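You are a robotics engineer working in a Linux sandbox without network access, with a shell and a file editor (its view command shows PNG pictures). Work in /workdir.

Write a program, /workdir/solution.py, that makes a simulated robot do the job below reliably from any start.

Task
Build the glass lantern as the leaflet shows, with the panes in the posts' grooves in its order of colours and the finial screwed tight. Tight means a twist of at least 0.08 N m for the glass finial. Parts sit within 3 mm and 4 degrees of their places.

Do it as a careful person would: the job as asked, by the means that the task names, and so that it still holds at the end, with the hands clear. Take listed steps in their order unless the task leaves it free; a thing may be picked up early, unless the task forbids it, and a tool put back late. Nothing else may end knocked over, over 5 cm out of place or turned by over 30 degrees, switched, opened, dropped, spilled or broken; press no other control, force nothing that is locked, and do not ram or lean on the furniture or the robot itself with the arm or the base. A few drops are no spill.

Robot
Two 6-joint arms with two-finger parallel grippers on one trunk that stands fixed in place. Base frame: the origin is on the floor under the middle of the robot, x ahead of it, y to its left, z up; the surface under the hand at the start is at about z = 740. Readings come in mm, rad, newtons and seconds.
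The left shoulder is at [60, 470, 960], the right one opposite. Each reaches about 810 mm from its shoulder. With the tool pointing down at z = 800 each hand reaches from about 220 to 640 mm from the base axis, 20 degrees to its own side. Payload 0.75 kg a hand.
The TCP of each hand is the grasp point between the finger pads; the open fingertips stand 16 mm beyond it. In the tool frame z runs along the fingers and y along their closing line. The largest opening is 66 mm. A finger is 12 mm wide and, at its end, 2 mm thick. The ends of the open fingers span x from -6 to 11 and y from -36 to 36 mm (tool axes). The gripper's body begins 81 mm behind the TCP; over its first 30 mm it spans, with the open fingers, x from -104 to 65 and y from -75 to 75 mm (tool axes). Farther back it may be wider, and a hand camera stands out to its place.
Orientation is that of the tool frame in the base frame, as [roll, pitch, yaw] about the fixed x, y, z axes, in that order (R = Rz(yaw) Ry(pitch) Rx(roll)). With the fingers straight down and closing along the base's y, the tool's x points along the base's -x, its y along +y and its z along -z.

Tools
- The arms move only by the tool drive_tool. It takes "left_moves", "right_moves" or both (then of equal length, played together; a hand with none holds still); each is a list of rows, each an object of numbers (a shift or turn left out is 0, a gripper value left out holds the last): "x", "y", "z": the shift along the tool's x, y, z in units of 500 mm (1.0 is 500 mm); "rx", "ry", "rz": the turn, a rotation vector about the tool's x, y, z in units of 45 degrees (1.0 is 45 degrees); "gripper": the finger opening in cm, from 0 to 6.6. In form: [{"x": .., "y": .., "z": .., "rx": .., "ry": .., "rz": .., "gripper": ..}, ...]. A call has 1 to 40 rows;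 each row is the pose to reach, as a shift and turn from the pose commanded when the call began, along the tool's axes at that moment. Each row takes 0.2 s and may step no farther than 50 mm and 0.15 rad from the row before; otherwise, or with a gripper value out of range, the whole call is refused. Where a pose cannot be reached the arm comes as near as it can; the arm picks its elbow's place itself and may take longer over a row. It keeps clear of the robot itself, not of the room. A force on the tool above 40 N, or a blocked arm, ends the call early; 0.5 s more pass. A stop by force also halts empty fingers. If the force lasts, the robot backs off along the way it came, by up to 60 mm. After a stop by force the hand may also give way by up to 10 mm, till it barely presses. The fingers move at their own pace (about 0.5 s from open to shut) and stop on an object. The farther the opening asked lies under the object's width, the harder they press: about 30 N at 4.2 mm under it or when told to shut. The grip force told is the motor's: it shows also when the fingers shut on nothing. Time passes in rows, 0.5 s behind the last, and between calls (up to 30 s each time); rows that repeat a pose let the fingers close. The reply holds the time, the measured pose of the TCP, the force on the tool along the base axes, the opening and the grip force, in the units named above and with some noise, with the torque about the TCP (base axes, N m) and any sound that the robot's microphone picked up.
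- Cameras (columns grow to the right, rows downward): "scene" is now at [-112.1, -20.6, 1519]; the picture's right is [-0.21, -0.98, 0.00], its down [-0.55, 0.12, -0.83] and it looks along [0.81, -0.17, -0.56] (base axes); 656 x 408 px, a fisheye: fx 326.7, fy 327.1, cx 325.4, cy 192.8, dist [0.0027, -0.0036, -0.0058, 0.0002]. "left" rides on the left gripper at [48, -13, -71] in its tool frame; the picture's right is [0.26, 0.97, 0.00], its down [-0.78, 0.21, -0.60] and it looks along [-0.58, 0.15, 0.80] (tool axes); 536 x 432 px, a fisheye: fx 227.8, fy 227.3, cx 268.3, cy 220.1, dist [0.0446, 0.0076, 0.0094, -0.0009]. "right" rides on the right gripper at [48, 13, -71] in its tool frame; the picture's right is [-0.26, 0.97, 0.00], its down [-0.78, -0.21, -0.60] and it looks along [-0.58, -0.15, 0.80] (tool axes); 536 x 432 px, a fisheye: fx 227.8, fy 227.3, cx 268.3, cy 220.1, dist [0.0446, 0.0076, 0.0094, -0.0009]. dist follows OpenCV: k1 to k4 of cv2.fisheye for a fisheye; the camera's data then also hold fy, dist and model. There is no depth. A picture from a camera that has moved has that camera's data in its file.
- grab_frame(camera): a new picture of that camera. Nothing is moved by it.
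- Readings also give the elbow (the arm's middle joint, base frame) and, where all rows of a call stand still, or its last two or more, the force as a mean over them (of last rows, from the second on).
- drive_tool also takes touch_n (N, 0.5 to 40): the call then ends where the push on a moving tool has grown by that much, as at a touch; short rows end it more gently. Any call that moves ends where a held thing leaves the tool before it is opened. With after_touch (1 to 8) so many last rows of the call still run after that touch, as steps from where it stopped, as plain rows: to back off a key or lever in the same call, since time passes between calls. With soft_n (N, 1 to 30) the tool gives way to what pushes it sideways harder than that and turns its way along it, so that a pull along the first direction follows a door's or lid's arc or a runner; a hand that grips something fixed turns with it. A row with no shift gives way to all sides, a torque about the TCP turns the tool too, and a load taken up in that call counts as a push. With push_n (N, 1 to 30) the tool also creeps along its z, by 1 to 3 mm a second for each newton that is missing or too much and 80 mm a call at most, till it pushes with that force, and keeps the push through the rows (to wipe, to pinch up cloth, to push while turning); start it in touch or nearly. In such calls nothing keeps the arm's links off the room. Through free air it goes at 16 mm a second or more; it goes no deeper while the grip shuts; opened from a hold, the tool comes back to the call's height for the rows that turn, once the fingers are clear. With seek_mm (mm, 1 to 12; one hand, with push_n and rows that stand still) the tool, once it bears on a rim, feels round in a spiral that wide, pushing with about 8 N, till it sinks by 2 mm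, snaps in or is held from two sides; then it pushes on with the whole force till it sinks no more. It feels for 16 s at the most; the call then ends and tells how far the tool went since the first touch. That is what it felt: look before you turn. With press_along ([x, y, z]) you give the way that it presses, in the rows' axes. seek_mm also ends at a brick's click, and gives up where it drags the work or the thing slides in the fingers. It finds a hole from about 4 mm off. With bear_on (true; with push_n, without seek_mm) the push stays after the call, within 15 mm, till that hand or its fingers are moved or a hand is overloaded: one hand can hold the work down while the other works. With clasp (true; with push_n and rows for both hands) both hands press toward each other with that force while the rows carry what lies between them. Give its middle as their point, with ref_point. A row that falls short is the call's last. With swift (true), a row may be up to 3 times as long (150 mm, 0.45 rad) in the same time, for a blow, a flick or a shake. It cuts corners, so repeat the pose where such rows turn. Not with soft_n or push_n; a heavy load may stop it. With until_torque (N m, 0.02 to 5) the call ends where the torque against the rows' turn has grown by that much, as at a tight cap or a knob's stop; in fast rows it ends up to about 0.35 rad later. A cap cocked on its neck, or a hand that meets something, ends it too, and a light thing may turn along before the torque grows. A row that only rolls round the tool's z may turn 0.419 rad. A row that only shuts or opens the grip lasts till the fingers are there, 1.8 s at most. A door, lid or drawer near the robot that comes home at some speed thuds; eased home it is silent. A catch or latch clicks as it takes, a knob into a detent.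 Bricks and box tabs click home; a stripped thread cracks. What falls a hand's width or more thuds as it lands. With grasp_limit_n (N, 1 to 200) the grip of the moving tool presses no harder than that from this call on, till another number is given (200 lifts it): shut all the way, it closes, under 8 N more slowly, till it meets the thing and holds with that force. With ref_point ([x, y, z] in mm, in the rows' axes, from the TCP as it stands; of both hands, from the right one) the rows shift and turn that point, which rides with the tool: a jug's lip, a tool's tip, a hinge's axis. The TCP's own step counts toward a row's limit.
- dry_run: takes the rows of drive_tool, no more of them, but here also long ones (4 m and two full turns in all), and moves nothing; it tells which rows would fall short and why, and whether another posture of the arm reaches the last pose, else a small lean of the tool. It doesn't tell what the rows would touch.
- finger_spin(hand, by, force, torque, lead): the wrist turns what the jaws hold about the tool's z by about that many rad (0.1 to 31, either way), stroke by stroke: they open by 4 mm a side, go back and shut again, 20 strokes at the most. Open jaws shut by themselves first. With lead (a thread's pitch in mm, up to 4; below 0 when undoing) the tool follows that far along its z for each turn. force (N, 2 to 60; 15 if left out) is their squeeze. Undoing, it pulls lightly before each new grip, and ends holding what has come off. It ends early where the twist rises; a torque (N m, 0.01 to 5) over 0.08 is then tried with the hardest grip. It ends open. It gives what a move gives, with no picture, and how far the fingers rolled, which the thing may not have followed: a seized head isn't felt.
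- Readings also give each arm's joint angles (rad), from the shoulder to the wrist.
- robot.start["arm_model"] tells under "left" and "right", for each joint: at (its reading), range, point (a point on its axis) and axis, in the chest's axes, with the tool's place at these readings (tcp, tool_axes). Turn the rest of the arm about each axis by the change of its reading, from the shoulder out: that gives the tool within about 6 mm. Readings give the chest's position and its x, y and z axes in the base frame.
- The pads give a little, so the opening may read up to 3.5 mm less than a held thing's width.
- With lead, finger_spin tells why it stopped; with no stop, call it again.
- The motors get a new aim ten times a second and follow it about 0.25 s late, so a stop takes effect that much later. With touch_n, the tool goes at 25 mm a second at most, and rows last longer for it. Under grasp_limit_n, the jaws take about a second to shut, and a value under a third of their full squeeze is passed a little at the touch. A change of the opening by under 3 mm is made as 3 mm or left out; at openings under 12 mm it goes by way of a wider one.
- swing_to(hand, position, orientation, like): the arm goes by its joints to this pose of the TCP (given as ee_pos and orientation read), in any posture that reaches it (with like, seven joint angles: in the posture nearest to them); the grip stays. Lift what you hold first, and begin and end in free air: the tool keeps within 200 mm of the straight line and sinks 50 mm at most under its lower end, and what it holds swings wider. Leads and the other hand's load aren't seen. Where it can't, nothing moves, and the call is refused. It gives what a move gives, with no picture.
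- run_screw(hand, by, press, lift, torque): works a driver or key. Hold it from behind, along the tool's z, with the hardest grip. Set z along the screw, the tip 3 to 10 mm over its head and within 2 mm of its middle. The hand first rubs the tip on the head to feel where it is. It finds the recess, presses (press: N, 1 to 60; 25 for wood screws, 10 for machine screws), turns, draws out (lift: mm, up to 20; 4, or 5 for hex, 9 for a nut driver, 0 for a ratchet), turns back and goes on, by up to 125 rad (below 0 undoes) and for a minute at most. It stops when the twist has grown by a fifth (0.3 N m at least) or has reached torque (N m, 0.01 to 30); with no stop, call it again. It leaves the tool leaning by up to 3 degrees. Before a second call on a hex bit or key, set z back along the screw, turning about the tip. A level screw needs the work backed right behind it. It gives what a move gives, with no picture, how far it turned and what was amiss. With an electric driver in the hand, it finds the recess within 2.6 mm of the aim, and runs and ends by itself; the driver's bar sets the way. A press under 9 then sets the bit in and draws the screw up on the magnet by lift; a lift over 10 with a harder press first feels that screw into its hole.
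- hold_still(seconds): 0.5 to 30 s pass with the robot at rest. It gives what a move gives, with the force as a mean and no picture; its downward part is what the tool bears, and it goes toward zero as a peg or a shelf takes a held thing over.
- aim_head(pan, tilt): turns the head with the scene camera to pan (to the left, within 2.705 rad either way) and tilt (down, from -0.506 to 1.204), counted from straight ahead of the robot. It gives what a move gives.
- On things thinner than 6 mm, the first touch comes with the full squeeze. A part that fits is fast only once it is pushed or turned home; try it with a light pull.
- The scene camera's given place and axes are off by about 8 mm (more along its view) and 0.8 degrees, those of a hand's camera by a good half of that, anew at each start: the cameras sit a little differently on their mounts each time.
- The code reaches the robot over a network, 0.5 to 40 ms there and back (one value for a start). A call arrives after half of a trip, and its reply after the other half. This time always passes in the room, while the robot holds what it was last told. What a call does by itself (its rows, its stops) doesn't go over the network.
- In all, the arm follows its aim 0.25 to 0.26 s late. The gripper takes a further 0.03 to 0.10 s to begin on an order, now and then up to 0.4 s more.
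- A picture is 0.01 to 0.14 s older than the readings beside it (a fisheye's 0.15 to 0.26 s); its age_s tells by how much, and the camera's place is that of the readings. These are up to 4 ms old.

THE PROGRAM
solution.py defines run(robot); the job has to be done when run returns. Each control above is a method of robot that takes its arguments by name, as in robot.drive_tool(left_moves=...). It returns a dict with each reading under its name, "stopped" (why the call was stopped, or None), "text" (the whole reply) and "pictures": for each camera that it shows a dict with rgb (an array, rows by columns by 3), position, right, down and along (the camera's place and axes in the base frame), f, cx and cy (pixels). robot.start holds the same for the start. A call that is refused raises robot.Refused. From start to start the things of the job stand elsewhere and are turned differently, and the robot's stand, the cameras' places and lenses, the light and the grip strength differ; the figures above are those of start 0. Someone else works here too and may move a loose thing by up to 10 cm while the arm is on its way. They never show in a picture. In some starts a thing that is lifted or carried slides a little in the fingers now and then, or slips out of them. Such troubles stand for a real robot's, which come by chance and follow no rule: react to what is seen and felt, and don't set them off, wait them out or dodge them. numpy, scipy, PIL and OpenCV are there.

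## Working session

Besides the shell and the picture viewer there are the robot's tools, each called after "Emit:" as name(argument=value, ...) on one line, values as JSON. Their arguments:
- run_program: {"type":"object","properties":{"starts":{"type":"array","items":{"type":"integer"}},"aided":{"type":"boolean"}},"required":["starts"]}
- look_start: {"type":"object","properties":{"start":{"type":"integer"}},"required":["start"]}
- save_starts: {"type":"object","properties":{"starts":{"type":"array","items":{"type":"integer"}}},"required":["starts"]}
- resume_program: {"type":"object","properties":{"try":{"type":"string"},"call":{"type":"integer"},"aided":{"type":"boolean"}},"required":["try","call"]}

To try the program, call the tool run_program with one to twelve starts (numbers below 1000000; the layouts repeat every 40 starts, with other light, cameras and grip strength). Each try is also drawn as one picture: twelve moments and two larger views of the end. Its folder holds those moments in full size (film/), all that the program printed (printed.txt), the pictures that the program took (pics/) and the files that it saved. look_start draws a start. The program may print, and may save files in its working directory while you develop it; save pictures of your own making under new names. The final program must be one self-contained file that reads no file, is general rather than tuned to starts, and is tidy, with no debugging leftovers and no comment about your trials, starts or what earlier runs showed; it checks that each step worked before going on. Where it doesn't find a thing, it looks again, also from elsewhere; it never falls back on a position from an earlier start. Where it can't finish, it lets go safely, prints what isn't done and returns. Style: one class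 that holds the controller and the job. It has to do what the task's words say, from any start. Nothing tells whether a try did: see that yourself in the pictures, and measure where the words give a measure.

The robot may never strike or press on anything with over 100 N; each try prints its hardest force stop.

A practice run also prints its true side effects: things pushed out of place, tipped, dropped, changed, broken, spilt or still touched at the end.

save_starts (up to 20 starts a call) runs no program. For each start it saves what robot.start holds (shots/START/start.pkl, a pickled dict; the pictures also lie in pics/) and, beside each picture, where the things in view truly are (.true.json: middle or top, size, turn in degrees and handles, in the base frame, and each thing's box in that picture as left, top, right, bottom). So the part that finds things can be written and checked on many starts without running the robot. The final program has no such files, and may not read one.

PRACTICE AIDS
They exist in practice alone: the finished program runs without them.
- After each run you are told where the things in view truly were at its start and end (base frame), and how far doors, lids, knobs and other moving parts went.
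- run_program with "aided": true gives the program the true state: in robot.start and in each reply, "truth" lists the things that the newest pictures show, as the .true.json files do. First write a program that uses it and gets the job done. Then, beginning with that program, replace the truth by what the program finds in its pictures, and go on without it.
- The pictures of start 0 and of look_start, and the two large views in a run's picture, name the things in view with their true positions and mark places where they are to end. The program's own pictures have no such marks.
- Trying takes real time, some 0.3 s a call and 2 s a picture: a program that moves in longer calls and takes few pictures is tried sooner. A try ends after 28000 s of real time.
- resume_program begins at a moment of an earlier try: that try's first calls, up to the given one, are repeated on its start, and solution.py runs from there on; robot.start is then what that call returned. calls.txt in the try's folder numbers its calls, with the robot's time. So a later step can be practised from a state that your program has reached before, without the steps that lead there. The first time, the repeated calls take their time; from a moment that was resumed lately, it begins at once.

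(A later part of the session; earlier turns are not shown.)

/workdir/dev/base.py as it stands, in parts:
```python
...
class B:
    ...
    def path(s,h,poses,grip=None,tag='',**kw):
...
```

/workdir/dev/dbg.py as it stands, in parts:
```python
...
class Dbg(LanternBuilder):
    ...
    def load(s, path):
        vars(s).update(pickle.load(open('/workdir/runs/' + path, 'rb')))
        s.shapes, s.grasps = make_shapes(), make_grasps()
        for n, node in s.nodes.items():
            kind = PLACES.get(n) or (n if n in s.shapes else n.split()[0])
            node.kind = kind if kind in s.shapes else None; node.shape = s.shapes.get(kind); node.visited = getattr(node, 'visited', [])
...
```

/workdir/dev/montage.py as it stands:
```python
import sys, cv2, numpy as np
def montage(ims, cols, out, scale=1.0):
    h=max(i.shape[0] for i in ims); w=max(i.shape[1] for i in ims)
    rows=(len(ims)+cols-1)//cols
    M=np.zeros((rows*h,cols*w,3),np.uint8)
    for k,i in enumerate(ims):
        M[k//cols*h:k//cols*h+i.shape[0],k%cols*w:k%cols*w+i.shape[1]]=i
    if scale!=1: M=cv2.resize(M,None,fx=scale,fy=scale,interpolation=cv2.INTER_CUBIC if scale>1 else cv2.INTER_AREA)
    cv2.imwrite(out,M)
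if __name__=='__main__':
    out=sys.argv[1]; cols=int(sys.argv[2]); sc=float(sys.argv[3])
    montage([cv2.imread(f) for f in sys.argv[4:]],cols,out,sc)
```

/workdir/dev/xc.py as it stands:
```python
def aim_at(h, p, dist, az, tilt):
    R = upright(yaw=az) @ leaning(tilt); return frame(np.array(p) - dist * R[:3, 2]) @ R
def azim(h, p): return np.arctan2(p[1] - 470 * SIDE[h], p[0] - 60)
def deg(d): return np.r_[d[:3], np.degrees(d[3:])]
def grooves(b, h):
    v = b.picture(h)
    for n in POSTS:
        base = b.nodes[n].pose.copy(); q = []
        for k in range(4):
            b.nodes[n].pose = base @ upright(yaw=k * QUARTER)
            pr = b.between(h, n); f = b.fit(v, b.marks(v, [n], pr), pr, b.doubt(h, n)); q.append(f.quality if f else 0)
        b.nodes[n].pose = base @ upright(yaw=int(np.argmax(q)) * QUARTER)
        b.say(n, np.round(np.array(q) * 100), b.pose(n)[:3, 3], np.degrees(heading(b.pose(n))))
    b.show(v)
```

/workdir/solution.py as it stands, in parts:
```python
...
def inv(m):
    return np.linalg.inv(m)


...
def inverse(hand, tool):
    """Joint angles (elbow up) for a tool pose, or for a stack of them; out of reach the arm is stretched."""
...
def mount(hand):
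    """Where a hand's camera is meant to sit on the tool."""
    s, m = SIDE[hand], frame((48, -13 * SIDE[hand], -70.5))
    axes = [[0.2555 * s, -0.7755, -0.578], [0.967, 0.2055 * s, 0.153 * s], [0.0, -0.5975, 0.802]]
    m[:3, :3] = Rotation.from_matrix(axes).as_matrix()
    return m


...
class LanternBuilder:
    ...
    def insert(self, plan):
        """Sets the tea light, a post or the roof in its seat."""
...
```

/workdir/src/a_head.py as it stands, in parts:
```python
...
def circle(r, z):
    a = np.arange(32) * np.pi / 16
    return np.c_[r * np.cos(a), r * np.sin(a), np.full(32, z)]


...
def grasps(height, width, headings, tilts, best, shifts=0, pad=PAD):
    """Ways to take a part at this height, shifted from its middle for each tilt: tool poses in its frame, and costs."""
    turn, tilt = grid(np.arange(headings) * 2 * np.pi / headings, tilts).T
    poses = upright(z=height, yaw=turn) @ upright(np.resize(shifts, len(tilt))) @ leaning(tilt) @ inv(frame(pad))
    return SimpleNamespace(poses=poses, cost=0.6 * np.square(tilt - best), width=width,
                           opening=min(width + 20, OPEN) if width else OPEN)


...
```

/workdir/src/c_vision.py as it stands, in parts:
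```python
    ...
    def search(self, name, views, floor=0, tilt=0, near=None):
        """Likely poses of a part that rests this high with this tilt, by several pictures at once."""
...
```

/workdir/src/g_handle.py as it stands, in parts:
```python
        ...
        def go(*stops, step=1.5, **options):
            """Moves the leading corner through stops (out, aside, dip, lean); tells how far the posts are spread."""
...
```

View /workdir/tmp/m.png

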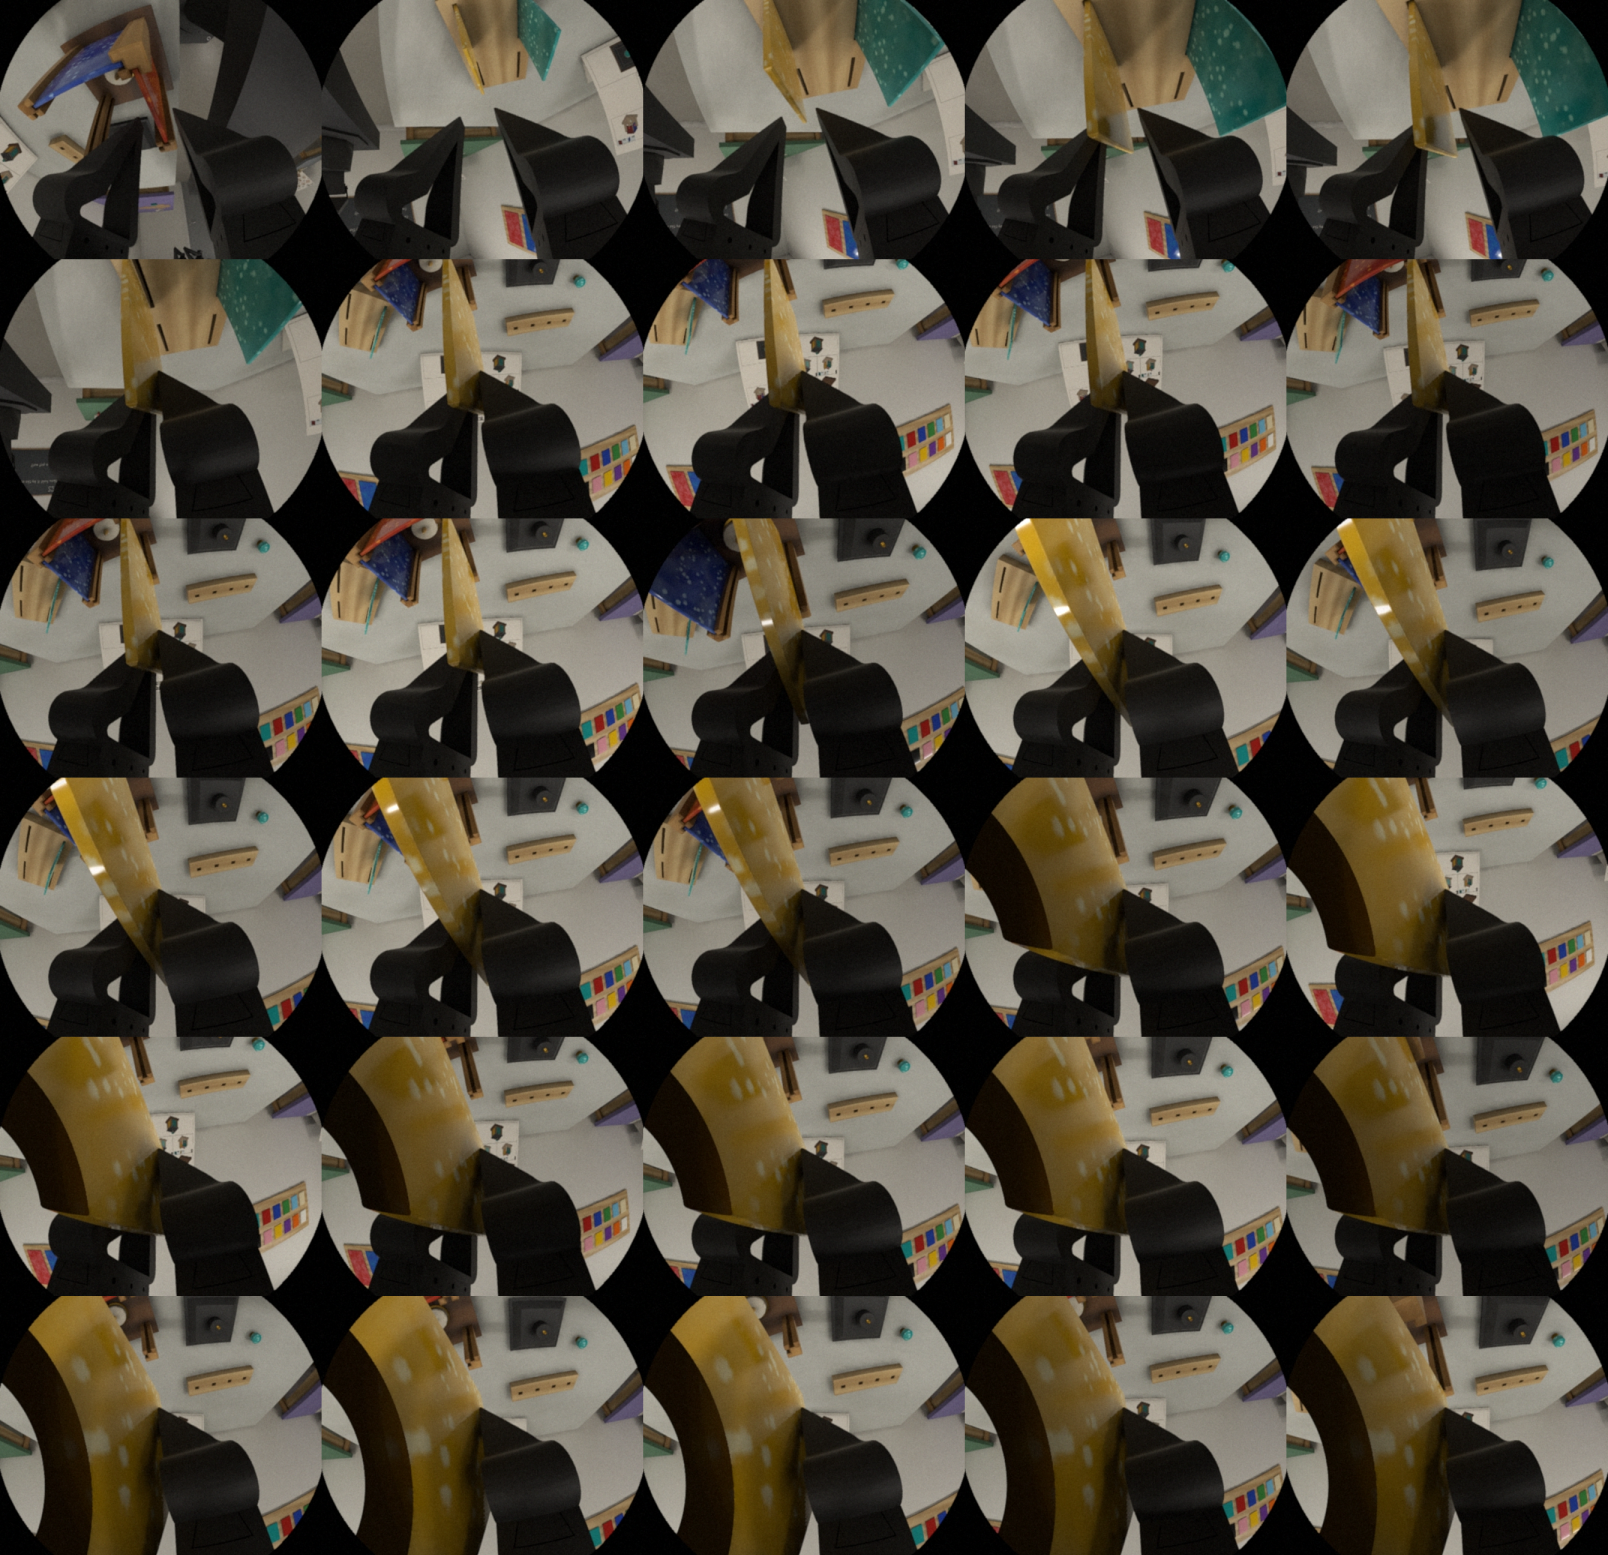

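```bash
cd /workdir/runs/041_start1498/pics; ls | grep png | awk -F_ '$1>=120 && $1<=175' | tr '\n' ' '; python ../../../dev/montage.py /workdir/tmp/m.png 5 0.55 $(ls | grep png | grep left | awk -F_ '$1>=128 && $1<=172' | head -20)
```

```text
120_left.png 123_left.png 125_left.png 127_left.png 131_left.png 133_left.png 135_left.png 138_left.png 142_left.png 146_scene.png 147_left.png 148_right.png 150_left.png 152_left.png 155_left.png 159_left.png 161_left.png 163_left.png 166_left.png 168_left.png 170_left.png 173_left.png 175_left.png 
```

View /workdir/tmp/m.png

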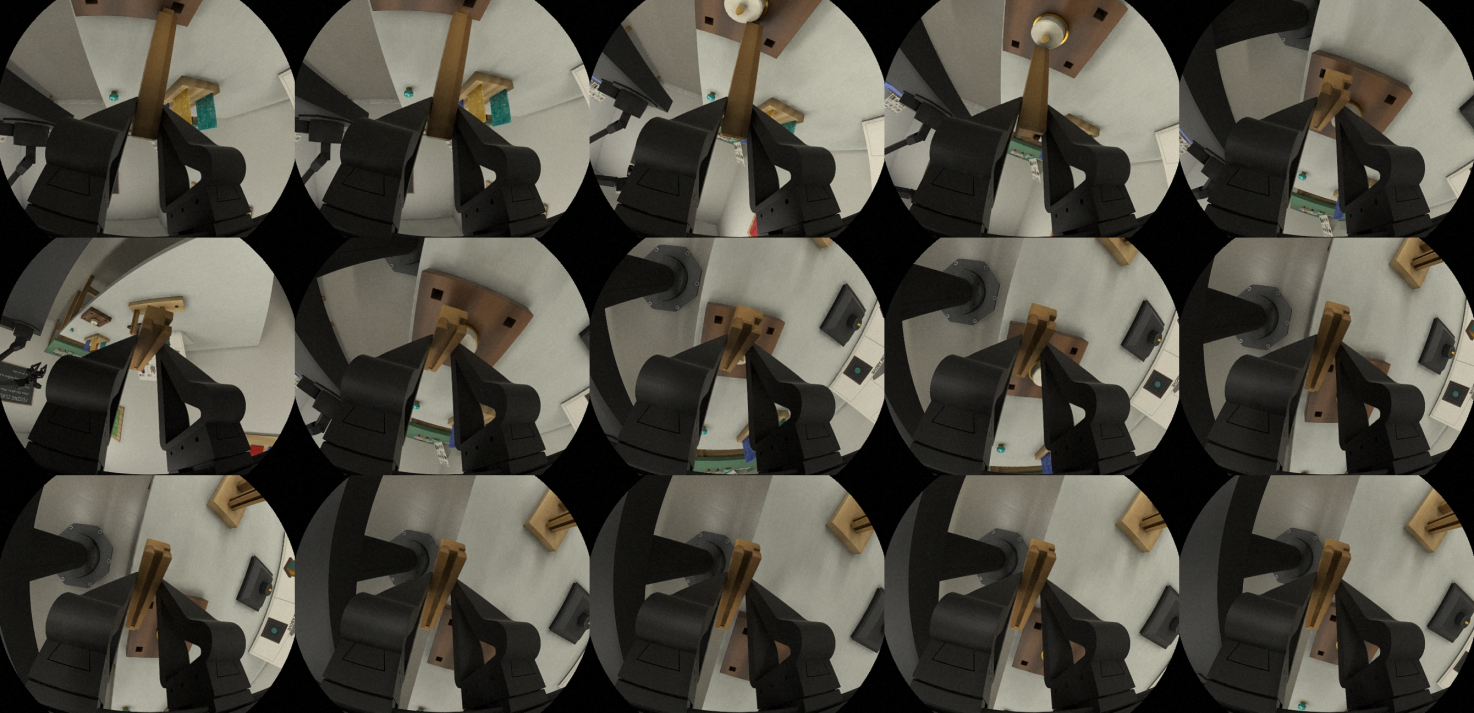

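```bash
cd /workdir/runs/041_start1498/pics; ls | grep png | awk -F_ '$1>=100 && $1<=143' | tr '\n' ' '; python ../../../dev/montage.py /workdir/tmp/m.png 4 0.75 $(ls | grep png | grep left | awk -F_ '$1>=110 && $1<=139' | tail -12)
```

```text
102_right.png 106_right.png 110_left.png 112_left.png 114_left.png 117_left.png 120_left.png 123_left.png 125_left.png 127_left.png 131_left.png 133_left.png 135_left.png 138_left.png 142_left.png 
```

View /workdir/tmp/m.png

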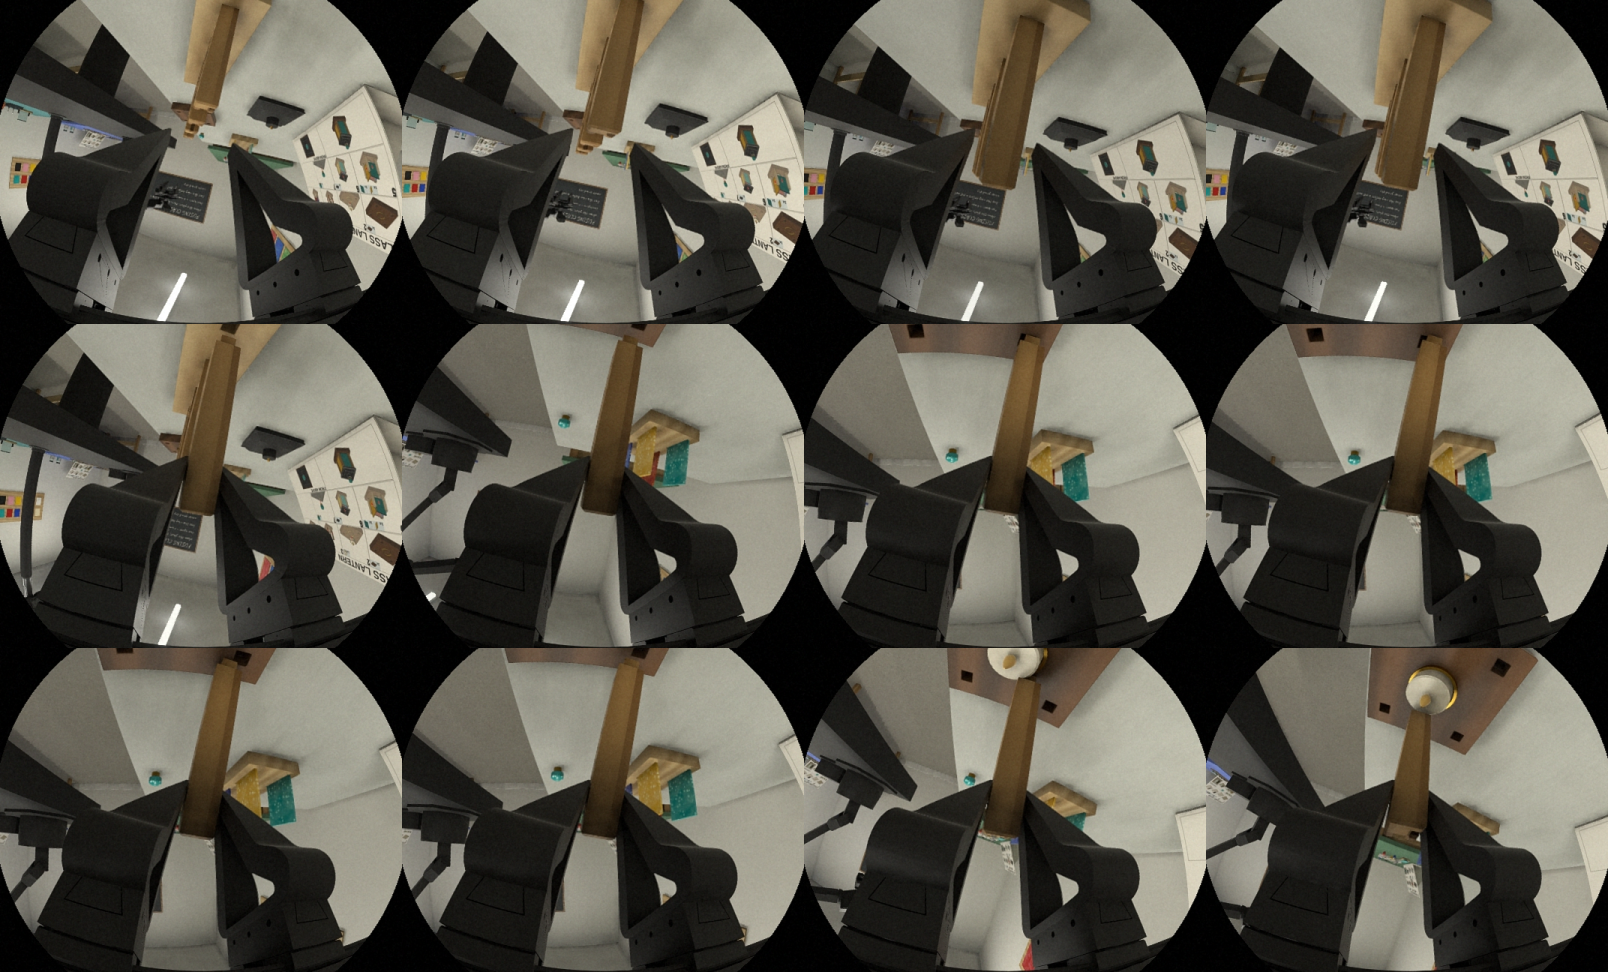

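```bash
cd /workdir; cat runs/041_start1498/pics/135_left.json | head -c 600; echo; cat > dev/j1.py <<'E'
import sys,json,glob,numpy as np
sys.path.insert(0,'/workdir')
from solution import *
np.set_printoptions(precision=2,suppress=True,linewidth=200)
run,hand,a,b=sys.argv[1],sys.argv[2],int(sys.argv[3]),int(sys.argv[4])
for f in sorted(glob.glob(f'/workdir/runs/{run}/pics/*_{hand}.json')):
    n=int(f.split('/')[-1].split('_')[0])
    if a<=n<=b:
        d=json.load(open(f)); m=np.eye(4); m[:3,:3]=Rotation.from_matrix(np.c_[d['right'],d['down'],d['along']]).as_matrix(); m[:3,3]=d['position']
        t=m@inv(mount(hand)); print(n,t[:3,3].round(1),t[:3,2],inverse(hand,t))
E
python dev/j1.py 041_start1498 left 117 160; cat dev/mk.sh dev/lg.sh dev/res.sh dev/x12.py dev/x16.py; wc dev/xc.py
```

```text
{"position": [435.0, -16.6, 905.0], "right": [0.9501, 0.1583, -0.269], "down": [0.3017, -0.2456, 0.9212], "along": [0.0797, -0.9563, -0.2811], "f": 227.8, "cx": 268.3, "cy": 220.1, "fy": 227.3, "dist": [0.0446, 0.0076, 0.0094, -0.0009], "model": "fisheye", "age_s": 0.212}
117 [529.6 334.3 860. ] [-0.24 -0.72 -0.65] [-0.02  0.78  1.28  0.81  1.49 -2.2 ]
120 [529.3 334.1 892.9] [-0.24 -0.72 -0.65] [-0.02  0.72  1.27  0.8   1.53 -2.14]
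123 [ 445.1 -116.2  906.5] [ 0.01 -0.75 -0.66] [ 0.85  0.99  0.7   0.69  0.88 -1.1 ]
125 [ 438.6 -133.3  875.3] [ 0.14 -0.63 -0.77] [ 0.94  1.09  0.55  0.34  0.88 -0.9 ]
127 [ 436.7 -132.3  873. ] [ 0.14 -0.62 -0.77] [ 0.94  1.08  0.57  0.34  0.87 -0.92]
131 [ 423.8 -142.7  872.9] [ 0.13 -0.64 -0.76] [ 0.96  1.08  0.57  0.35  0.85 -0.91]
133 [ 424.7 -142.6  884.7] [ 0.13 -0.63 -0.76] [ 0.96  1.07  0.54  0.33  0.89 -0.89]
135 [441.5 -98.5 878.6] [-0.12 -0.62 -0.78] [ 0.83  1.23  0.24  0.56  1.26 -0.8 ]
138 [420.9 -83.1 880.4] [-0.16 -0.51 -0.85] [ 0.85  1.22  0.2   0.48  1.42 -0.75]
142 [386.4 -31.4 832.5] [-0.21 -0.12 -0.97] [ 0.92  1.27  0.2   0.24  1.71 -0.68]
147 [ 255.2  460.  1046.6] [ 0.38 -0.47 -0.79] [-0.62 -0.72  2.36  0.65  1.48 -1.64]
150 [392.1 -50.3 828. ] [-0.14 -0.19 -0.97] [ 0.93  1.26  0.22  0.23  1.59 -0.68]
152 [378.4 -26.4 868.7] [ 0.13  0.13 -0.98] [ 1.06  1.2   0.2  -0.18  1.79 -0.6 ]
155 [365.3 -14.1 850.8] [ 0.1   0.22 -0.97] [ 1.07  1.23  0.2  -0.2   1.85 -0.59]
159 [340.    3.9 842.2] [ 0.11  0.4  -0.91] [ 1.13  1.27  0.2  -0.3   1.99 -0.59]
#!/bin/bash
cd /workdir; cat src/[a-z]_*.py dev/dbg.py $1 > solution.py; python -m py_compile solution.py && wc -l solution.py
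#!/bin/bash
grep -v " look " /workdir/runs/$1/dbg.txt | grep -v "'touch_n': 12} None" | sed 's/array//g; s/np.True_/T/g; s/np.False_/F/g; s/True/T/g; s/NOTE //; s/  */ /g; s/\[ /[/g' | cut -c1-${2:-170}
#!/bin/bash
# res.sh RUN CALL xN.py
cd /workdir; dev/mk.sh "dev/xc.py dev/$3"; echo "RESUME='$1/state$2.pkl'" >> solution.py
def job(b): b.build()
def job(b):
    b.load(RESUME); b.take(b.robot.start); b.doubtful = {}
    for _ in range(12):
        if 'finial' in b.seated or not b.persist(b.step): break
    b.persist(b.put_back); b.persist(b.clear_hands); b.look('scene')
 14  97 740 dev/xc.py
```

```bash
cd /workdir; dev/lg.sh 037_start426 150 | grep -A7 "PLAN post" | head -24; cat > dev/j2.py <<'E'
import re,glob,collections,numpy as np
rows=[];pan=[]
for f in sorted(glob.glob('/workdir/runs/02[7-9]*/dbg.txt')+glob.glob('/workdir/runs/03[0-7]*/dbg.txt')):
    cur=None
    for l in open(f):
        if 'NOTE' not in l: continue
        l=l.replace('array','')
        m=re.search(r"PLAN (post \d|pane \d|tea light|roof) (\w+) (\w+) (\S+) (\S+)",l)
        if 'PLAN' in l:
            cur=None
            if m and m[2] in('insert','glaze'): cur=dict(f=f.split('/')[-2],name=m[1],score=float(m[4]),tilt=float(m[5]),n=0); rows.append(cur)
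        elif cur and (' dock ' in l or ' side ' in l): cur['n']+=1
for kind in ('post','pane','tea','roof'):
    d=collections.defaultdict(list)
    for r in rows:
        if r['name'].startswith(kind) and r['n']: d[round(r['tilt'],1)].append(r['n'])
    for t in sorted(d): print(kind,t,len(d[t]),dict(collections.Counter(d[t])))
print([(r['f'],r['name'],r['tilt'],r['score'],r['n']) for r in rows if r['n']>1 and r['name'].startswith('pane')])
E
python dev/j2.py
```

```text
[68 113s] PLAN post 2 insert left 0.28 0.6 [-43. -43. 10.] F [0.1 -0.9 -0.9]
[71 124s] grooves post 2 [27.9 35.3 10.5 12.6] 0 F [-3.6 0.7 0.9]
[75 128s] jump post 2 [-1.6 -0.3 -1. -0.4 0.2 -2. ] 0.66 0.89 F [1.4 -0.6 0.1]
[77 129s] pick post 2 [0.8 -1.1 0.5 0.1 0.2 -0.2] F [-4.6 0.7 0.2]
[78 131s] width 17.3 31.9 F [-3.8 0.3 -0.6]
[80 133s] jump post 2 [1.3 -0.1 2.3 0.7 -0.4 2.1] 0.9 0.95 F [0.1 0.1 -1.6]
[86 142s] dock post 2 [-0.2 -0.1 0. 0. 0.1 0.5] F [0.3 -0.8 0.6]
[88 153s] swept [2.9 2.6 9.3 -9.7 9.8 0.1] F [-0.6 -0.1 1.9]
--
[111 198s] PLAN post 3 insert left 0.31 0.83 [43. -43. 10.] F [-0.4 0.4 -0.9]
[113 203s] grooves post 3 [26.5 22.1 11.2 7.8] 0 F [0.6 -0.8 1.4]
[122 211s] pick post 3 [0.7 -0. -0. -0.2 0. 0. ] F [-0.3 -0.2 -1.7]
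[123 213s] width 17.3 32.1 F [1.1 -1.1 0.6]
[131 223s] dock post 3 [-0.2 -1.2 0.7 0.1 0.1 0.2] F [1.1 -0.8 0.1]
[133 235s] swept [-3.8 -0.2 13.7 -10.1 -9.1 -0. ] F [0.5 0.4 2.7]
[134 235s] seen [-1.9 0.3 14.1 -10. -9.6 -0.4] F [0.5 0.4 2.7]
[140 241s] dock post 3 [2.2 6.8 -2. 0.1 -0.1 -0.3] F [-1.4 0.7 1.6]
--
[184 316s] PLAN post 3 insert left 0.31 0.83 [43. -43. 10.] F
[185 316s] REPLY drive_tool {} stopped in row 8 (left hand): the held thing left the tool; the commanded pose is now the measured one | left joints al
[185 319s] SETBACK stopped in row 8 (left hand): the held thing left the tool; the commanded pose is now the measured one F [-1.6 -0.5 -0.7]
[186 320s] DROP post 3 [387.2 427.5 957.6] F [-0.3 0. 0.3]
[192 325s] search post 3 (557,321,748) 1.17 (557,321,748) 1.25 (557,321,748) 1.14 (557,321,748) 1.13 (565,278,748) 1.12 (565,278,748) 1.16 (565,278,74
[196 334s] search post 3 (565,294,748) 1.27 (565,294,748) 1.09 (565,294,748) 1.15 (565,294,748) 1.20 (545,318,748) 1.13 (545,318,748) 1.18 (545,318,74
post 0.0 1 {2: 1}
post 0.1 71 {1: 66, 5: 1, 2: 3, 4: 1}
post 0.3 71 {2: 8, 1: 62, 4: 1}
post 0.5 24 {1: 18, 5: 1, 2: 4, 3: 1}
post 0.6 30 {1: 21, 3: 6, 2: 3}
post 0.7 10 {1: 9, 2: 1}
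post 0.8 9 {1: 7, 5: 1, 6: 1}
post 0.9 7 {1: 6, 2: 1}
pane 0.1 62 {1: 62}
pane 0.3 52 {1: 52}
pane 0.5 28 {1: 28}
pane 0.6 18 {1: 18}
pane 0.7 3 {1: 3}
pane 0.8 2 {1: 2}
tea 0.0 1 {1: 1}
tea 0.1 38 {1: 38}
tea 0.3 1 {1: 1}
tea 0.5 3 {1: 2, 2: 1}
tea 0.6 2 {1: 2}
tea 0.7 2 {1: 2}
tea 0.8 1 {1: 1}
roof 0.1 8 {1: 7, 2: 1}
roof 0.3 10 {1: 10}
roof 0.5 19 {1: 16, 2: 3}
roof 0.6 1 {1: 1}
roof 0.8 2 {1: 2}
[]
```

```bash
cd /workdir; dev/lg.sh 037_start426 110 | awk '/PLAN post 3/{c++} c==1' | sed -n 5,32p; cat dev/xc.py; ls runs/037_start426/*.pkl | grep state | tr '\n' ' ' | sed 's/runs.037_start426.//g'; ls runs/037_start418/*.pkl | grep state | tr '\n' ' ' | sed 's/runs.037_start418.//g'
```

```text
[131 223s] dock post 3 [-0.2 -1.2 0.7 0.1 0.1 0.2] F [1.1 -0.8 0.1]
[133 235s] swept [-3.8 -0.2 13.7 -10.1 -9.1 -0. ] F [0.5 0.4 2.7]
[134 235s] seen [-1.9 0.3 14.1 -10. -9.6 -0.4] F [0.5 0.4 2.7]
[140 241s] dock post 3 [2.2 6.8 -2. 0.1 -0.1 -0.3] F [-1.4 0.7 1.6]
[141 246s] swept [3.3 -0.1 13.1 9.2 -8.8 0.3] F [0.5 0.5 2.8]
[142 246s] seen [3.7 0.3 13.2 9.5 -9.5 0.1] F [0.5 0.5 2.8]
[148 251s] dock post 3 [1.3 -1.7 0.2 0.1 -0.1 0.2] F [3. -4.5 -0.6]
[150 263s] swept [-6.6 8. 14.3 -9.7 -9.2 -0.6] F [-0.7 -0.3 3.3]
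[151 263s] seen [-6.6 8.2 14.4 -9.7 -9.2 -0.7] F [-0.7 -0.3 3.3]
[157 268s] dock post 3 [-1.3 2.1 -0.5 -0. 0.1 -0.3] F [-0.9 1.4 1.1]
[158 274s] swept [-0.3 -2.7 14.3 9.4 -8.8 0.2] F [-0.4 0.1 3.2]
[159 274s] seen [1.5 -2. 14.6 9.7 -9.6 0.1] F [-0.4 0.1 3.2]
[165 280s] dock post 3 [1.4 -0.2 -0.9 0.1 -0.1 -0.1] F [2.2 -4.4 -0.1]
[167 292s] swept [-7.7 8.2 14.2 -9.7 -9. -0.2] F [-1.6 0.2 4.3]
[168 292s] seen [-7.4 8.1 14.3 -9.8 -9.2 -0.2] F [-1.6 0.2 4.3]
[174 297s] dock post 3 [-3. 2.7 -1.4 0.2 0.1 -0.1] F [-0.3 0.8 0.9]
[175 305s] swept [-2.1 -2.4 13.8 9.5 -9.2 0.2] F [2.1 -4.3 2.1]
[176 305s] seen [-1.3 -2.5 14. 9.5 -9.6 0.3] F [2.1 -4.3 2.1]
[178 307s] SETBACK the post 3 does not go in F [-2.8 2.1 0.3]
def aim_at(h, p, dist, az, tilt):
    R = upright(yaw=az) @ leaning(tilt); return frame(np.array(p) - dist * R[:3, 2]) @ R
def azim(h, p): return np.arctan2(p[1] - 470 * SIDE[h], p[0] - 60)
def deg(d): return np.r_[d[:3], np.degrees(d[3:])]
def grooves(b, h):
    v = b.picture(h)
    for n in POSTS:
        base = b.nodes[n].pose.copy(); q = []
        for k in range(4):
            b.nodes[n].pose = base @ upright(yaw=k * QUARTER)
            pr = b.between(h, n); f = b.fit(v, b.marks(v, [n], pr), pr, b.doubt(h, n)); q.append(f.quality if f else 0)
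        b.nodes[n].pose = base @ upright(yaw=int(np.argmax(q)) * QUARTER)
        b.say(n, np.round(np.array(q) * 100), b.pose(n)[:3, 3], np.degrees(heading(b.pose(n))))
    b.show(v)
state111.pkl state19.pkl state196.pkl state221.pkl state251.pkl state265.pkl state290.pkl state319.pkl state342.pkl state36.pkl state374.pkl state399.pkl state427.pkl state460.pkl state47.pkl state487.pkl state522.pkl state540.pkl state566.pkl state577.pkl state68.pkl state101.pkl state124.pkl state146.pkl state15.pkl state177.pkl state199.pkl state234.pkl state261.pkl state290.pkl state30.pkl state319.pkl state348.pkl state378.pkl state392.pkl state46.pkl state63.pkl state76.pkl 
```

```bash
cd /workdir; cat dev/dbg.py; sed -n '/def dock/,/def settle/p' src/g_handle.py | grep -n "note"
```

```text
import pickle, time, traceback
np.set_printoptions(precision=1, suppress=True, linewidth=200)
class Spy:
    def __init__(s, robot, b):
        s._r, s._b, s.start, s.Refused = robot, b, robot.start, robot.Refused
    def __getattr__(s, n):
        def call(**kw):
            r = getattr(s._r, n)(**kw); b = s._b; b.calls += 1
            if 'truth' in r and r['truth']: b.truth = r['truth']
            if n == 'grab_frame': b.rgb = r['pictures'][kw['camera']]['rgb']; b.data = r['pictures'][kw['camera']]
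            elif r.get('stopped') or any(k in kw for k in ('push_n','touch_n','lead','until_torque')) or any(w in r['text'] for w in ('short','ound','slid')):
                t = r['text']; b.say('REPLY', n, {k: v for k, v in kw.items() if 'moves' not in k}, r.get('stopped'), '|', ' '.join(l for l in t.split('\n') if not l.startswith(('clock','left_','right_','chest','head')))[:500])
            return r
        return call
class Dbg(LanternBuilder):
    def __init__(s, robot):
        s.calls = 0; s.f = open('dbg.txt', 'w'); s.n = 0; s.truth = []; s.notes = []
        super().__init__(Spy(robot, s))
    def say(s, *a): print(f'[{s.calls} {s.reading["clock"]:.0f}s]', *a, file=s.f, flush=True)
    def report(s, v, n, m, ft, seen):
        s.notes.append(f"{n} {len(m.points)} q{ft.quality:.2f} c{ft.colour:.2f} s{ft.surprise:.0f}{'' if seen else ' NO'}")
    def report_search(s, n, g, sc): s.say('search', n, *[f'({m[0,3]:.0f},{m[1,3]:.0f},{m[2,3]:.0f}) {l:.2f}' for m, l in zip(g, sc)])
    def report_votes(s, v): s.say('votes', v.round().astype(int).tolist())
    def note(s, *a): s.say('NOTE', *[np.r_[x[:3], np.degrees(x[3:])] if isinstance(x, np.ndarray) and x.shape == (6,) else round(x, 2) if isinstance(x, float) else x for x in a], 'F', *[s.force(h) for h in SIDE if np.linalg.norm((s.tool(h) - s.parking(h))[:3, 3]) > 80])
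    def picture(s, camera):
        v = super().picture(camera); v.data = s.data; s.n += 1; v.n = s.n
        v.before = pickle.dumps(dict(nodes={k: SimpleNamespace(**{**vars(n), 'shape': None}) for k, n in s.nodes.items()}, cov=s.cov, joints=s.joints, opening=s.opening))
        return v
    def look(s, camera, *w, **k):
        v = super().look(camera, *w, **k); s.show(v); return v
    def show(s, v):
        s.say('look', v.n, v.camera, ', '.join(s.notes)); s.notes = []
        pts = [project(v, carry(P, s.marks(v, [n], P).points)) for n in s.parts() for P in [s.between(v.camera, n)]]
        pickle.dump(dict(data=v.data, camera=v.camera, before=v.before, pts=np.concatenate(pts), truth=s.truth, poses={n: s.pose(n) for n in s.nodes}), open(f'v{v.n:03d}.pkl', 'wb'))
    def send(s, hand, commands, *a, **k):
        try: super().send(hand, commands, *a, **k)
        finally: s.log.append((s.calls, hand, commands[-1], s.joints[hand], s.reading[hand + '_ft_force'], s.reading[hand + '_wrist_torque'], s.opening[hand]))
    def rel(s, base, name):
        d = untwist(s.between(base, name)); return np.r_[d[:3], np.degrees(d[3:])]
    def tr(s, key):
        return [(t['centre'], t['yaw'], t['tilt']) for t in s.truth if key in t['name']]
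    def force(s, h): return np.array(s.reading[h + '_ft_force'])
    def dump(s):
        pickle.dump({k: {a: SimpleNamespace(**{**vars(n), 'shape': None}) for a, n in v.items()} if k == 'nodes' else v for k, v in vars(s).items() if k not in ('robot', 'f', 'rgb', 'data', 'log', 'reading', 'dock', 'next_plan', 'doubtful', 'shapes', 'grasps')}, open(f'state{s.calls}.pkl', 'wb')); s.say('DUMP', s.calls)
    def step(s):
        if not s.held: s.dump()
        super().step()
    def load(s, path):
        vars(s).update(pickle.load(open('/workdir/runs/' + path, 'rb')))
        s.shapes, s.grasps = make_shapes(), make_grasps()
        for n, node in s.nodes.items():
            kind = PLACES.get(n) or (n if n in s.shapes else n.split()[0])
            node.kind = kind if kind in s.shapes else None; node.shape = s.shapes.get(kind); node.visited = getattr(node, 'visited', [])
def run(robot):
    b = Dbg(robot); b.log = []
    try: job(b)
    except Exception: b.say(traceback.format_exc()); print(traceback.format_exc()[-120:])
    pickle.dump(b.log, open('log.pkl', 'wb'))
16:        self.note("dock", name, untwist(inv(at(fit.off, -3)) @ self.pose(name)))
22:        self.note("swept", self.miss(name, seat))
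25:        self.note("seen", miss)
30:        self.note("home", self.miss(name, seat))
50:            self.note("go", stops[-1], self.miss(name, seat), tops, [view.seen[n] for n in (name, *posts)])
64:        self.note("home", self.miss(name, seat))
```

```bash
cd /workdir; sed -i 's/try: super().send(hand, commands, \*a, \*\*k)/try: return super().send(hand, commands, *a, **k)/' dev/dbg.py; grep -E "^\[(12[5-9]|13[0-4]|14[5-9]|15[01]) " runs/037_start426/dbg.txt | grep " look " | cut -c1-150; cat > dev/j3.py <<'E'
import sys,pickle,cv2,numpy as np
sys.path.insert(0,'/workdir/dev')
from montage import montage
run=sys.argv[1]; x0,y0,w,h,sc=map(int,sys.argv[2].split(',')); ims=[]
for n in sys.argv[3:]:
    d=pickle.load(open(f'/workdir/runs/{run}/v{int(n):03d}.pkl','rb'))
    im=cv2.resize(np.uint8(d['data']['rgb'])[y0:y0+h,x0:x0+w,::-1],None,fx=sc,fy=sc,interpolation=cv2.INTER_CUBIC)
    im=np.uint8(255*(im/255.)**0.7)
    for p in (d['pts']-(x0,y0)+0.5)*sc: cv2.circle(im,(int(p[0]),int(p[1])),1,(0,255,0),-1)
    cv2.putText(im,n,(5,20),0,0.7,(0,255,255),2); ims.append(im)
montage(ims,2,'/workdir/tmp/m.png')
E
```

```text
[125 215s] look 52 left post stand 258 q0.89 c0.83 s8, post 3 414 q0.85 c0.65 s2
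[127 220s] look 53 left pane stand 302 q0.60 c0.89 s3, post 3 430 q0.83 c0.64 s2
[129 221s] look 54 left pane stand 237 q0.60 c0.89 s1, post 3 416 q0.83 c0.65 s1
[131 223s] look 55 left pane stand 238 q0.59 c0.88 s1, post 3 419 q0.83 c0.66 s1
[134 235s] look 56 left pane stand 233 q0.58 c0.84 s1, post 3 419 q0.76 c0.64 s8
[146 249s] look 62 left pane stand 255 q0.59 c0.88 s3, post 3 401 q0.75 c0.63 s1
[148 251s] look 63 left pane stand 241 q0.59 c0.88 s2, post 3 407 q0.74 c0.65 s1
[151 263s] look 64 left pane stand 256 q0.60 c0.88 s1, post 3 405 q0.74 c0.62 s1
```

```bash
cd /workdir; python dev/j3.py 037_start426 150,0,300,150,2 53 55 56 63
```

```text
(no output)
```

View /workdir/tmp/m.png

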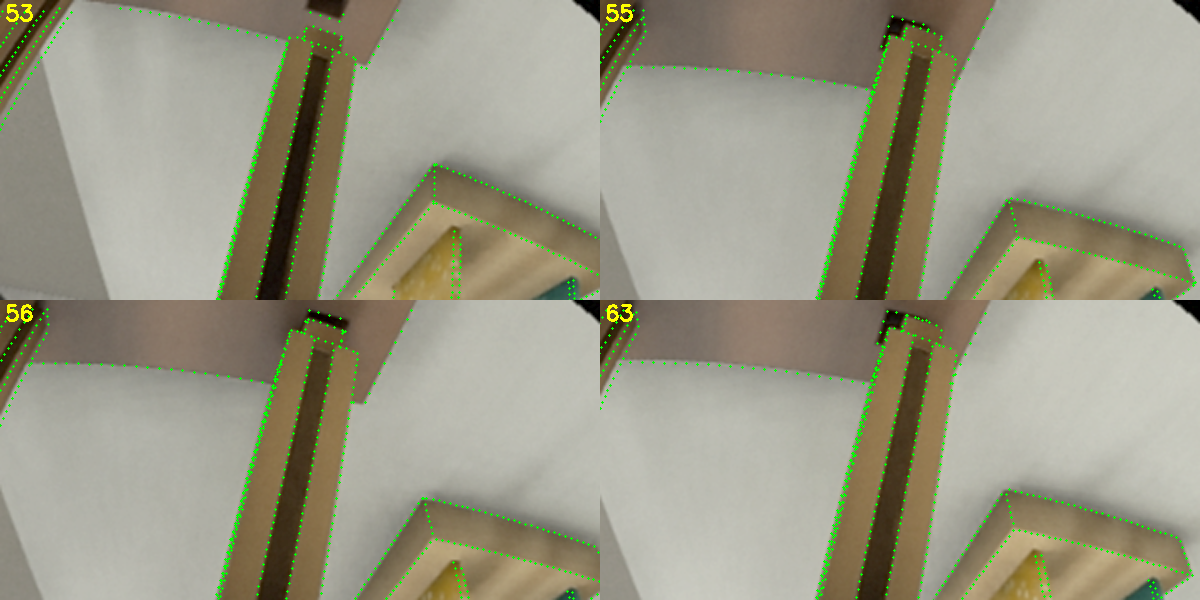

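```bash
cd /workdir; python dev/j1.py 041_start476 right 292 319; python - <<'E'
import sys,cv2,numpy as np
sys.path.insert(0,'dev')
from montage import montage
ims=[]
for n in (302,304,306,308,311,313):
    im=cv2.imread(f'runs/041_start476/pics/{n}_right.png')[0:200,90:330]
    im=cv2.resize(np.uint8(255*(im/255.)**0.65),None,fx=2.2,fy=2.2,interpolation=cv2.INTER_CUBIC); cv2.putText(im,str(n),(5,420),0,0.8,(0,255,255),2); ims.append(im)
montage(ims,3,'tmp/m.png')
E
```

```text
292 [ 356.4 -187.2  848.7] [ 0.35 -0.51 -0.79] [ 1.04  0.54  1.67 -0.62  1.3   2.13]
294 [ 355.2 -188.3  845.2] [ 0.35 -0.51 -0.79] [ 1.04  0.55  1.68 -0.62  1.29  2.13]
298 [ 353.7 -190.8  878.2] [ 0.34 -0.51 -0.79] [ 1.04  0.48  1.66 -0.6   1.37  2.08]
300 [ 312.3   67.1 1008.6] [ 0.59  0.1  -0.8 ] [ 1.32  0.68  0.85 -0.6   1.36  1.11]
302 [ 309.5   60.  1002.2] [ 0.72  0.13 -0.68] [ 1.36  0.59  1.1  -0.81  1.2   1.34]
304 [308.6  61.  987.9] [ 0.73  0.12 -0.68] [ 1.37  0.61  1.12 -0.83  1.19  1.38]
306 [294.6  58.6 985.3] [ 0.7   0.12 -0.7 ] [ 1.39  0.6   1.14 -0.8   1.21  1.38]
308 [317.5  64.7 977.7] [ 0.58  0.11 -0.81] [ 1.3   0.67  0.96 -0.59  1.26  1.18]
311 [320.6  64.6 978.1] [ 0.58  0.13 -0.81] [ 1.29  0.65  0.99 -0.59  1.22  1.18]
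313 [326.5  62.  930.9] [ 0.59  0.12 -0.8 ] [ 1.29  0.69  1.09 -0.63  1.12  1.29]
317 [ 329.6   67.3 1004.1] [ 0.41  0.09 -0.91] [ 1.22  0.82  0.53 -0.36  1.55  0.95]
319 [327.7  69.4 984.9] [ 0.4   0.09 -0.91] [ 1.23  0.79  0.65 -0.36  1.46  0.97]
```

View /workdir/tmp/m.png

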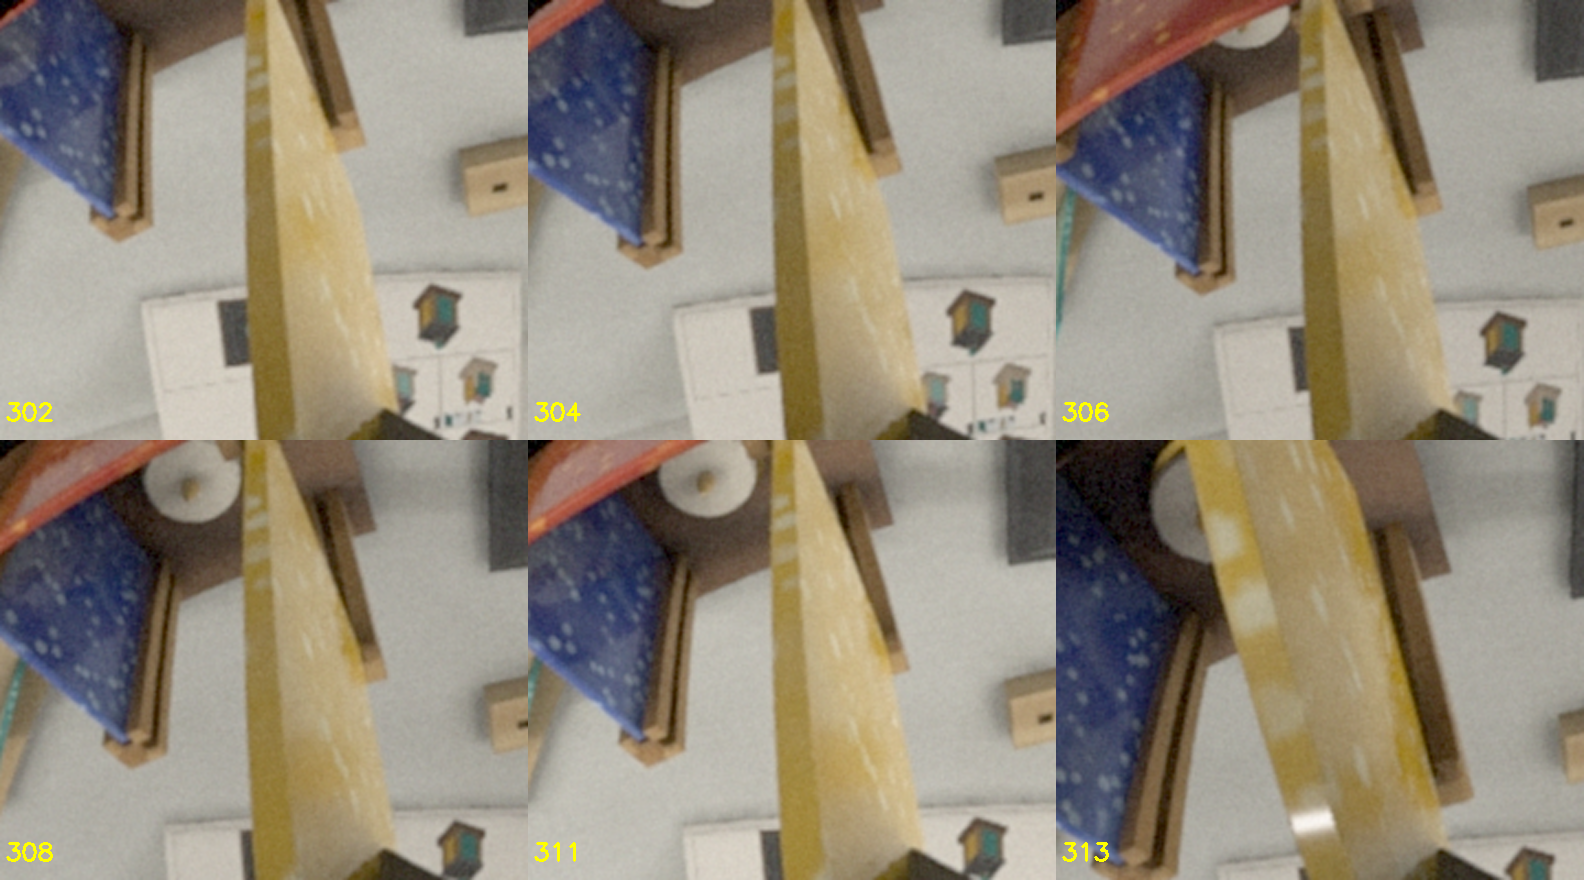

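```bash
cd /workdir; cat > dev/j4.py <<'E'
import re,glob,collections,numpy as np
np.set_printoptions(precision=1,suppress=True,linewidth=200)
d=collections.defaultdict(list); unseen=collections.Counter()
for f in sorted(glob.glob('/workdir/runs/02[7-9]*/dbg.txt')+glob.glob('/workdir/runs/03[0-7]*/dbg.txt')):
    for l in open(f):
        m=re.search(r"NOTE go \(([^)]*)\) \[([^\]]*)\] \[([^\]]*)\] \[([^\]]*)\]",l)
        if m:
            st=[float(x) for x in m[1].split(',')]; ms=np.array(m[2].split(),float); tops=np.array(m[3].split(),float)
            d[(st[0],st[2])].append([ms[2]-(115-st[2]),abs(ms[0]),abs(ms[1]),abs(ms[4]),abs(ms[5]),np.ptp(tops)-86]); unseen[(st[0],st[2]),m[4].split(',')[0].replace('np.','')]+=1
for k,v in d.items():
    v=np.array(v); print(k,len(v))
    for i,n in enumerate(('lag','x','y','lean','yaw','spread')):
        if k[1]>8: print('   ',n,np.percentile(v[:,i],[0,5,50,95,99,100]))
print(unseen)
E
python dev/j4.py
```

```text
(28.0, -8.0) 165
(28.0, 8.0) 165
(44.0, 8.0) 165
(38.5, 11.0) 165
    lag [-2.4 -1.6 -0.4  1.6  2.5  2.9]
    x [0.  0.  0.5 1.7 2.5 3.2]
    y [0.  0.  0.5 1.3 1.8 2. ]
    lean [0.  0.  0.1 0.3 0.4 0.6]
    yaw [0.  0.  0.1 0.3 0.4 0.5]
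    spread [-2.2 -0.7  0.7  5.8  8.7  9.8]
(38.5, 20.0) 186
    lag [-3.5 -1.9  0.2  2.3  3.7  4.6]
    x [0.  0.1 0.9 2.8 4.3 5. ]
    y [0.  0.1 0.6 1.7 2.2 2.7]
    lean [0.  0.  0.1 0.5 0.6 0.8]
    yaw [0.  0.  0.1 0.4 0.4 0.5]
    spread [-2.9 -0.3  0.9  6.1  7.6  8.7]
(38.5, 65.0) 165
    lag [-4.  -0.2  1.2  3.   3.3  4.1]
    x [0.  0.1 0.8 2.1 2.5 2.7]
    y [0.  0.1 0.5 1.4 1.9 2.1]
    lean [0.  0.  0.1 0.4 0.5 0.7]
    yaw [0.  0.  0.1 0.4 0.5 0.6]
    spread [-2.  -0.7  0.7  3.5  4.3  5.3]
(38.5, 108.0) 25
    lag [-4.9 -1.4  0.3  2.1  9.9 12.3]
    x [ 0.   0.   0.5  1.4 15.  19.2]
    y [0.  0.  0.5 1.  1.2 1.3]
    lean [0.  0.  0.1 0.5 7.6 9.8]
    yaw [0.  0.  0.2 0.4 0.4 0.4]
    spread [-1.5 -1.1  1.   5.8  6.7  6.8]
Counter({((38.5, 20.0), 'True_'): 186, ((28.0, -8.0), 'True_'): 165, ((28.0, 8.0), 'True_'): 165, ((44.0, 8.0), 'True_'): 165, ((38.5, 11.0), 'True_'): 165, ((38.5, 65.0), 'True_'): 165, ((38.5, 108.0), 'True_'): 21, ((38.5, 108.0), 'None'): 4})
```

```bash
cd /workdir
dev/mk.sh "dev/xc.py dev/x12.py"
```

```text
1942 solution.py
```

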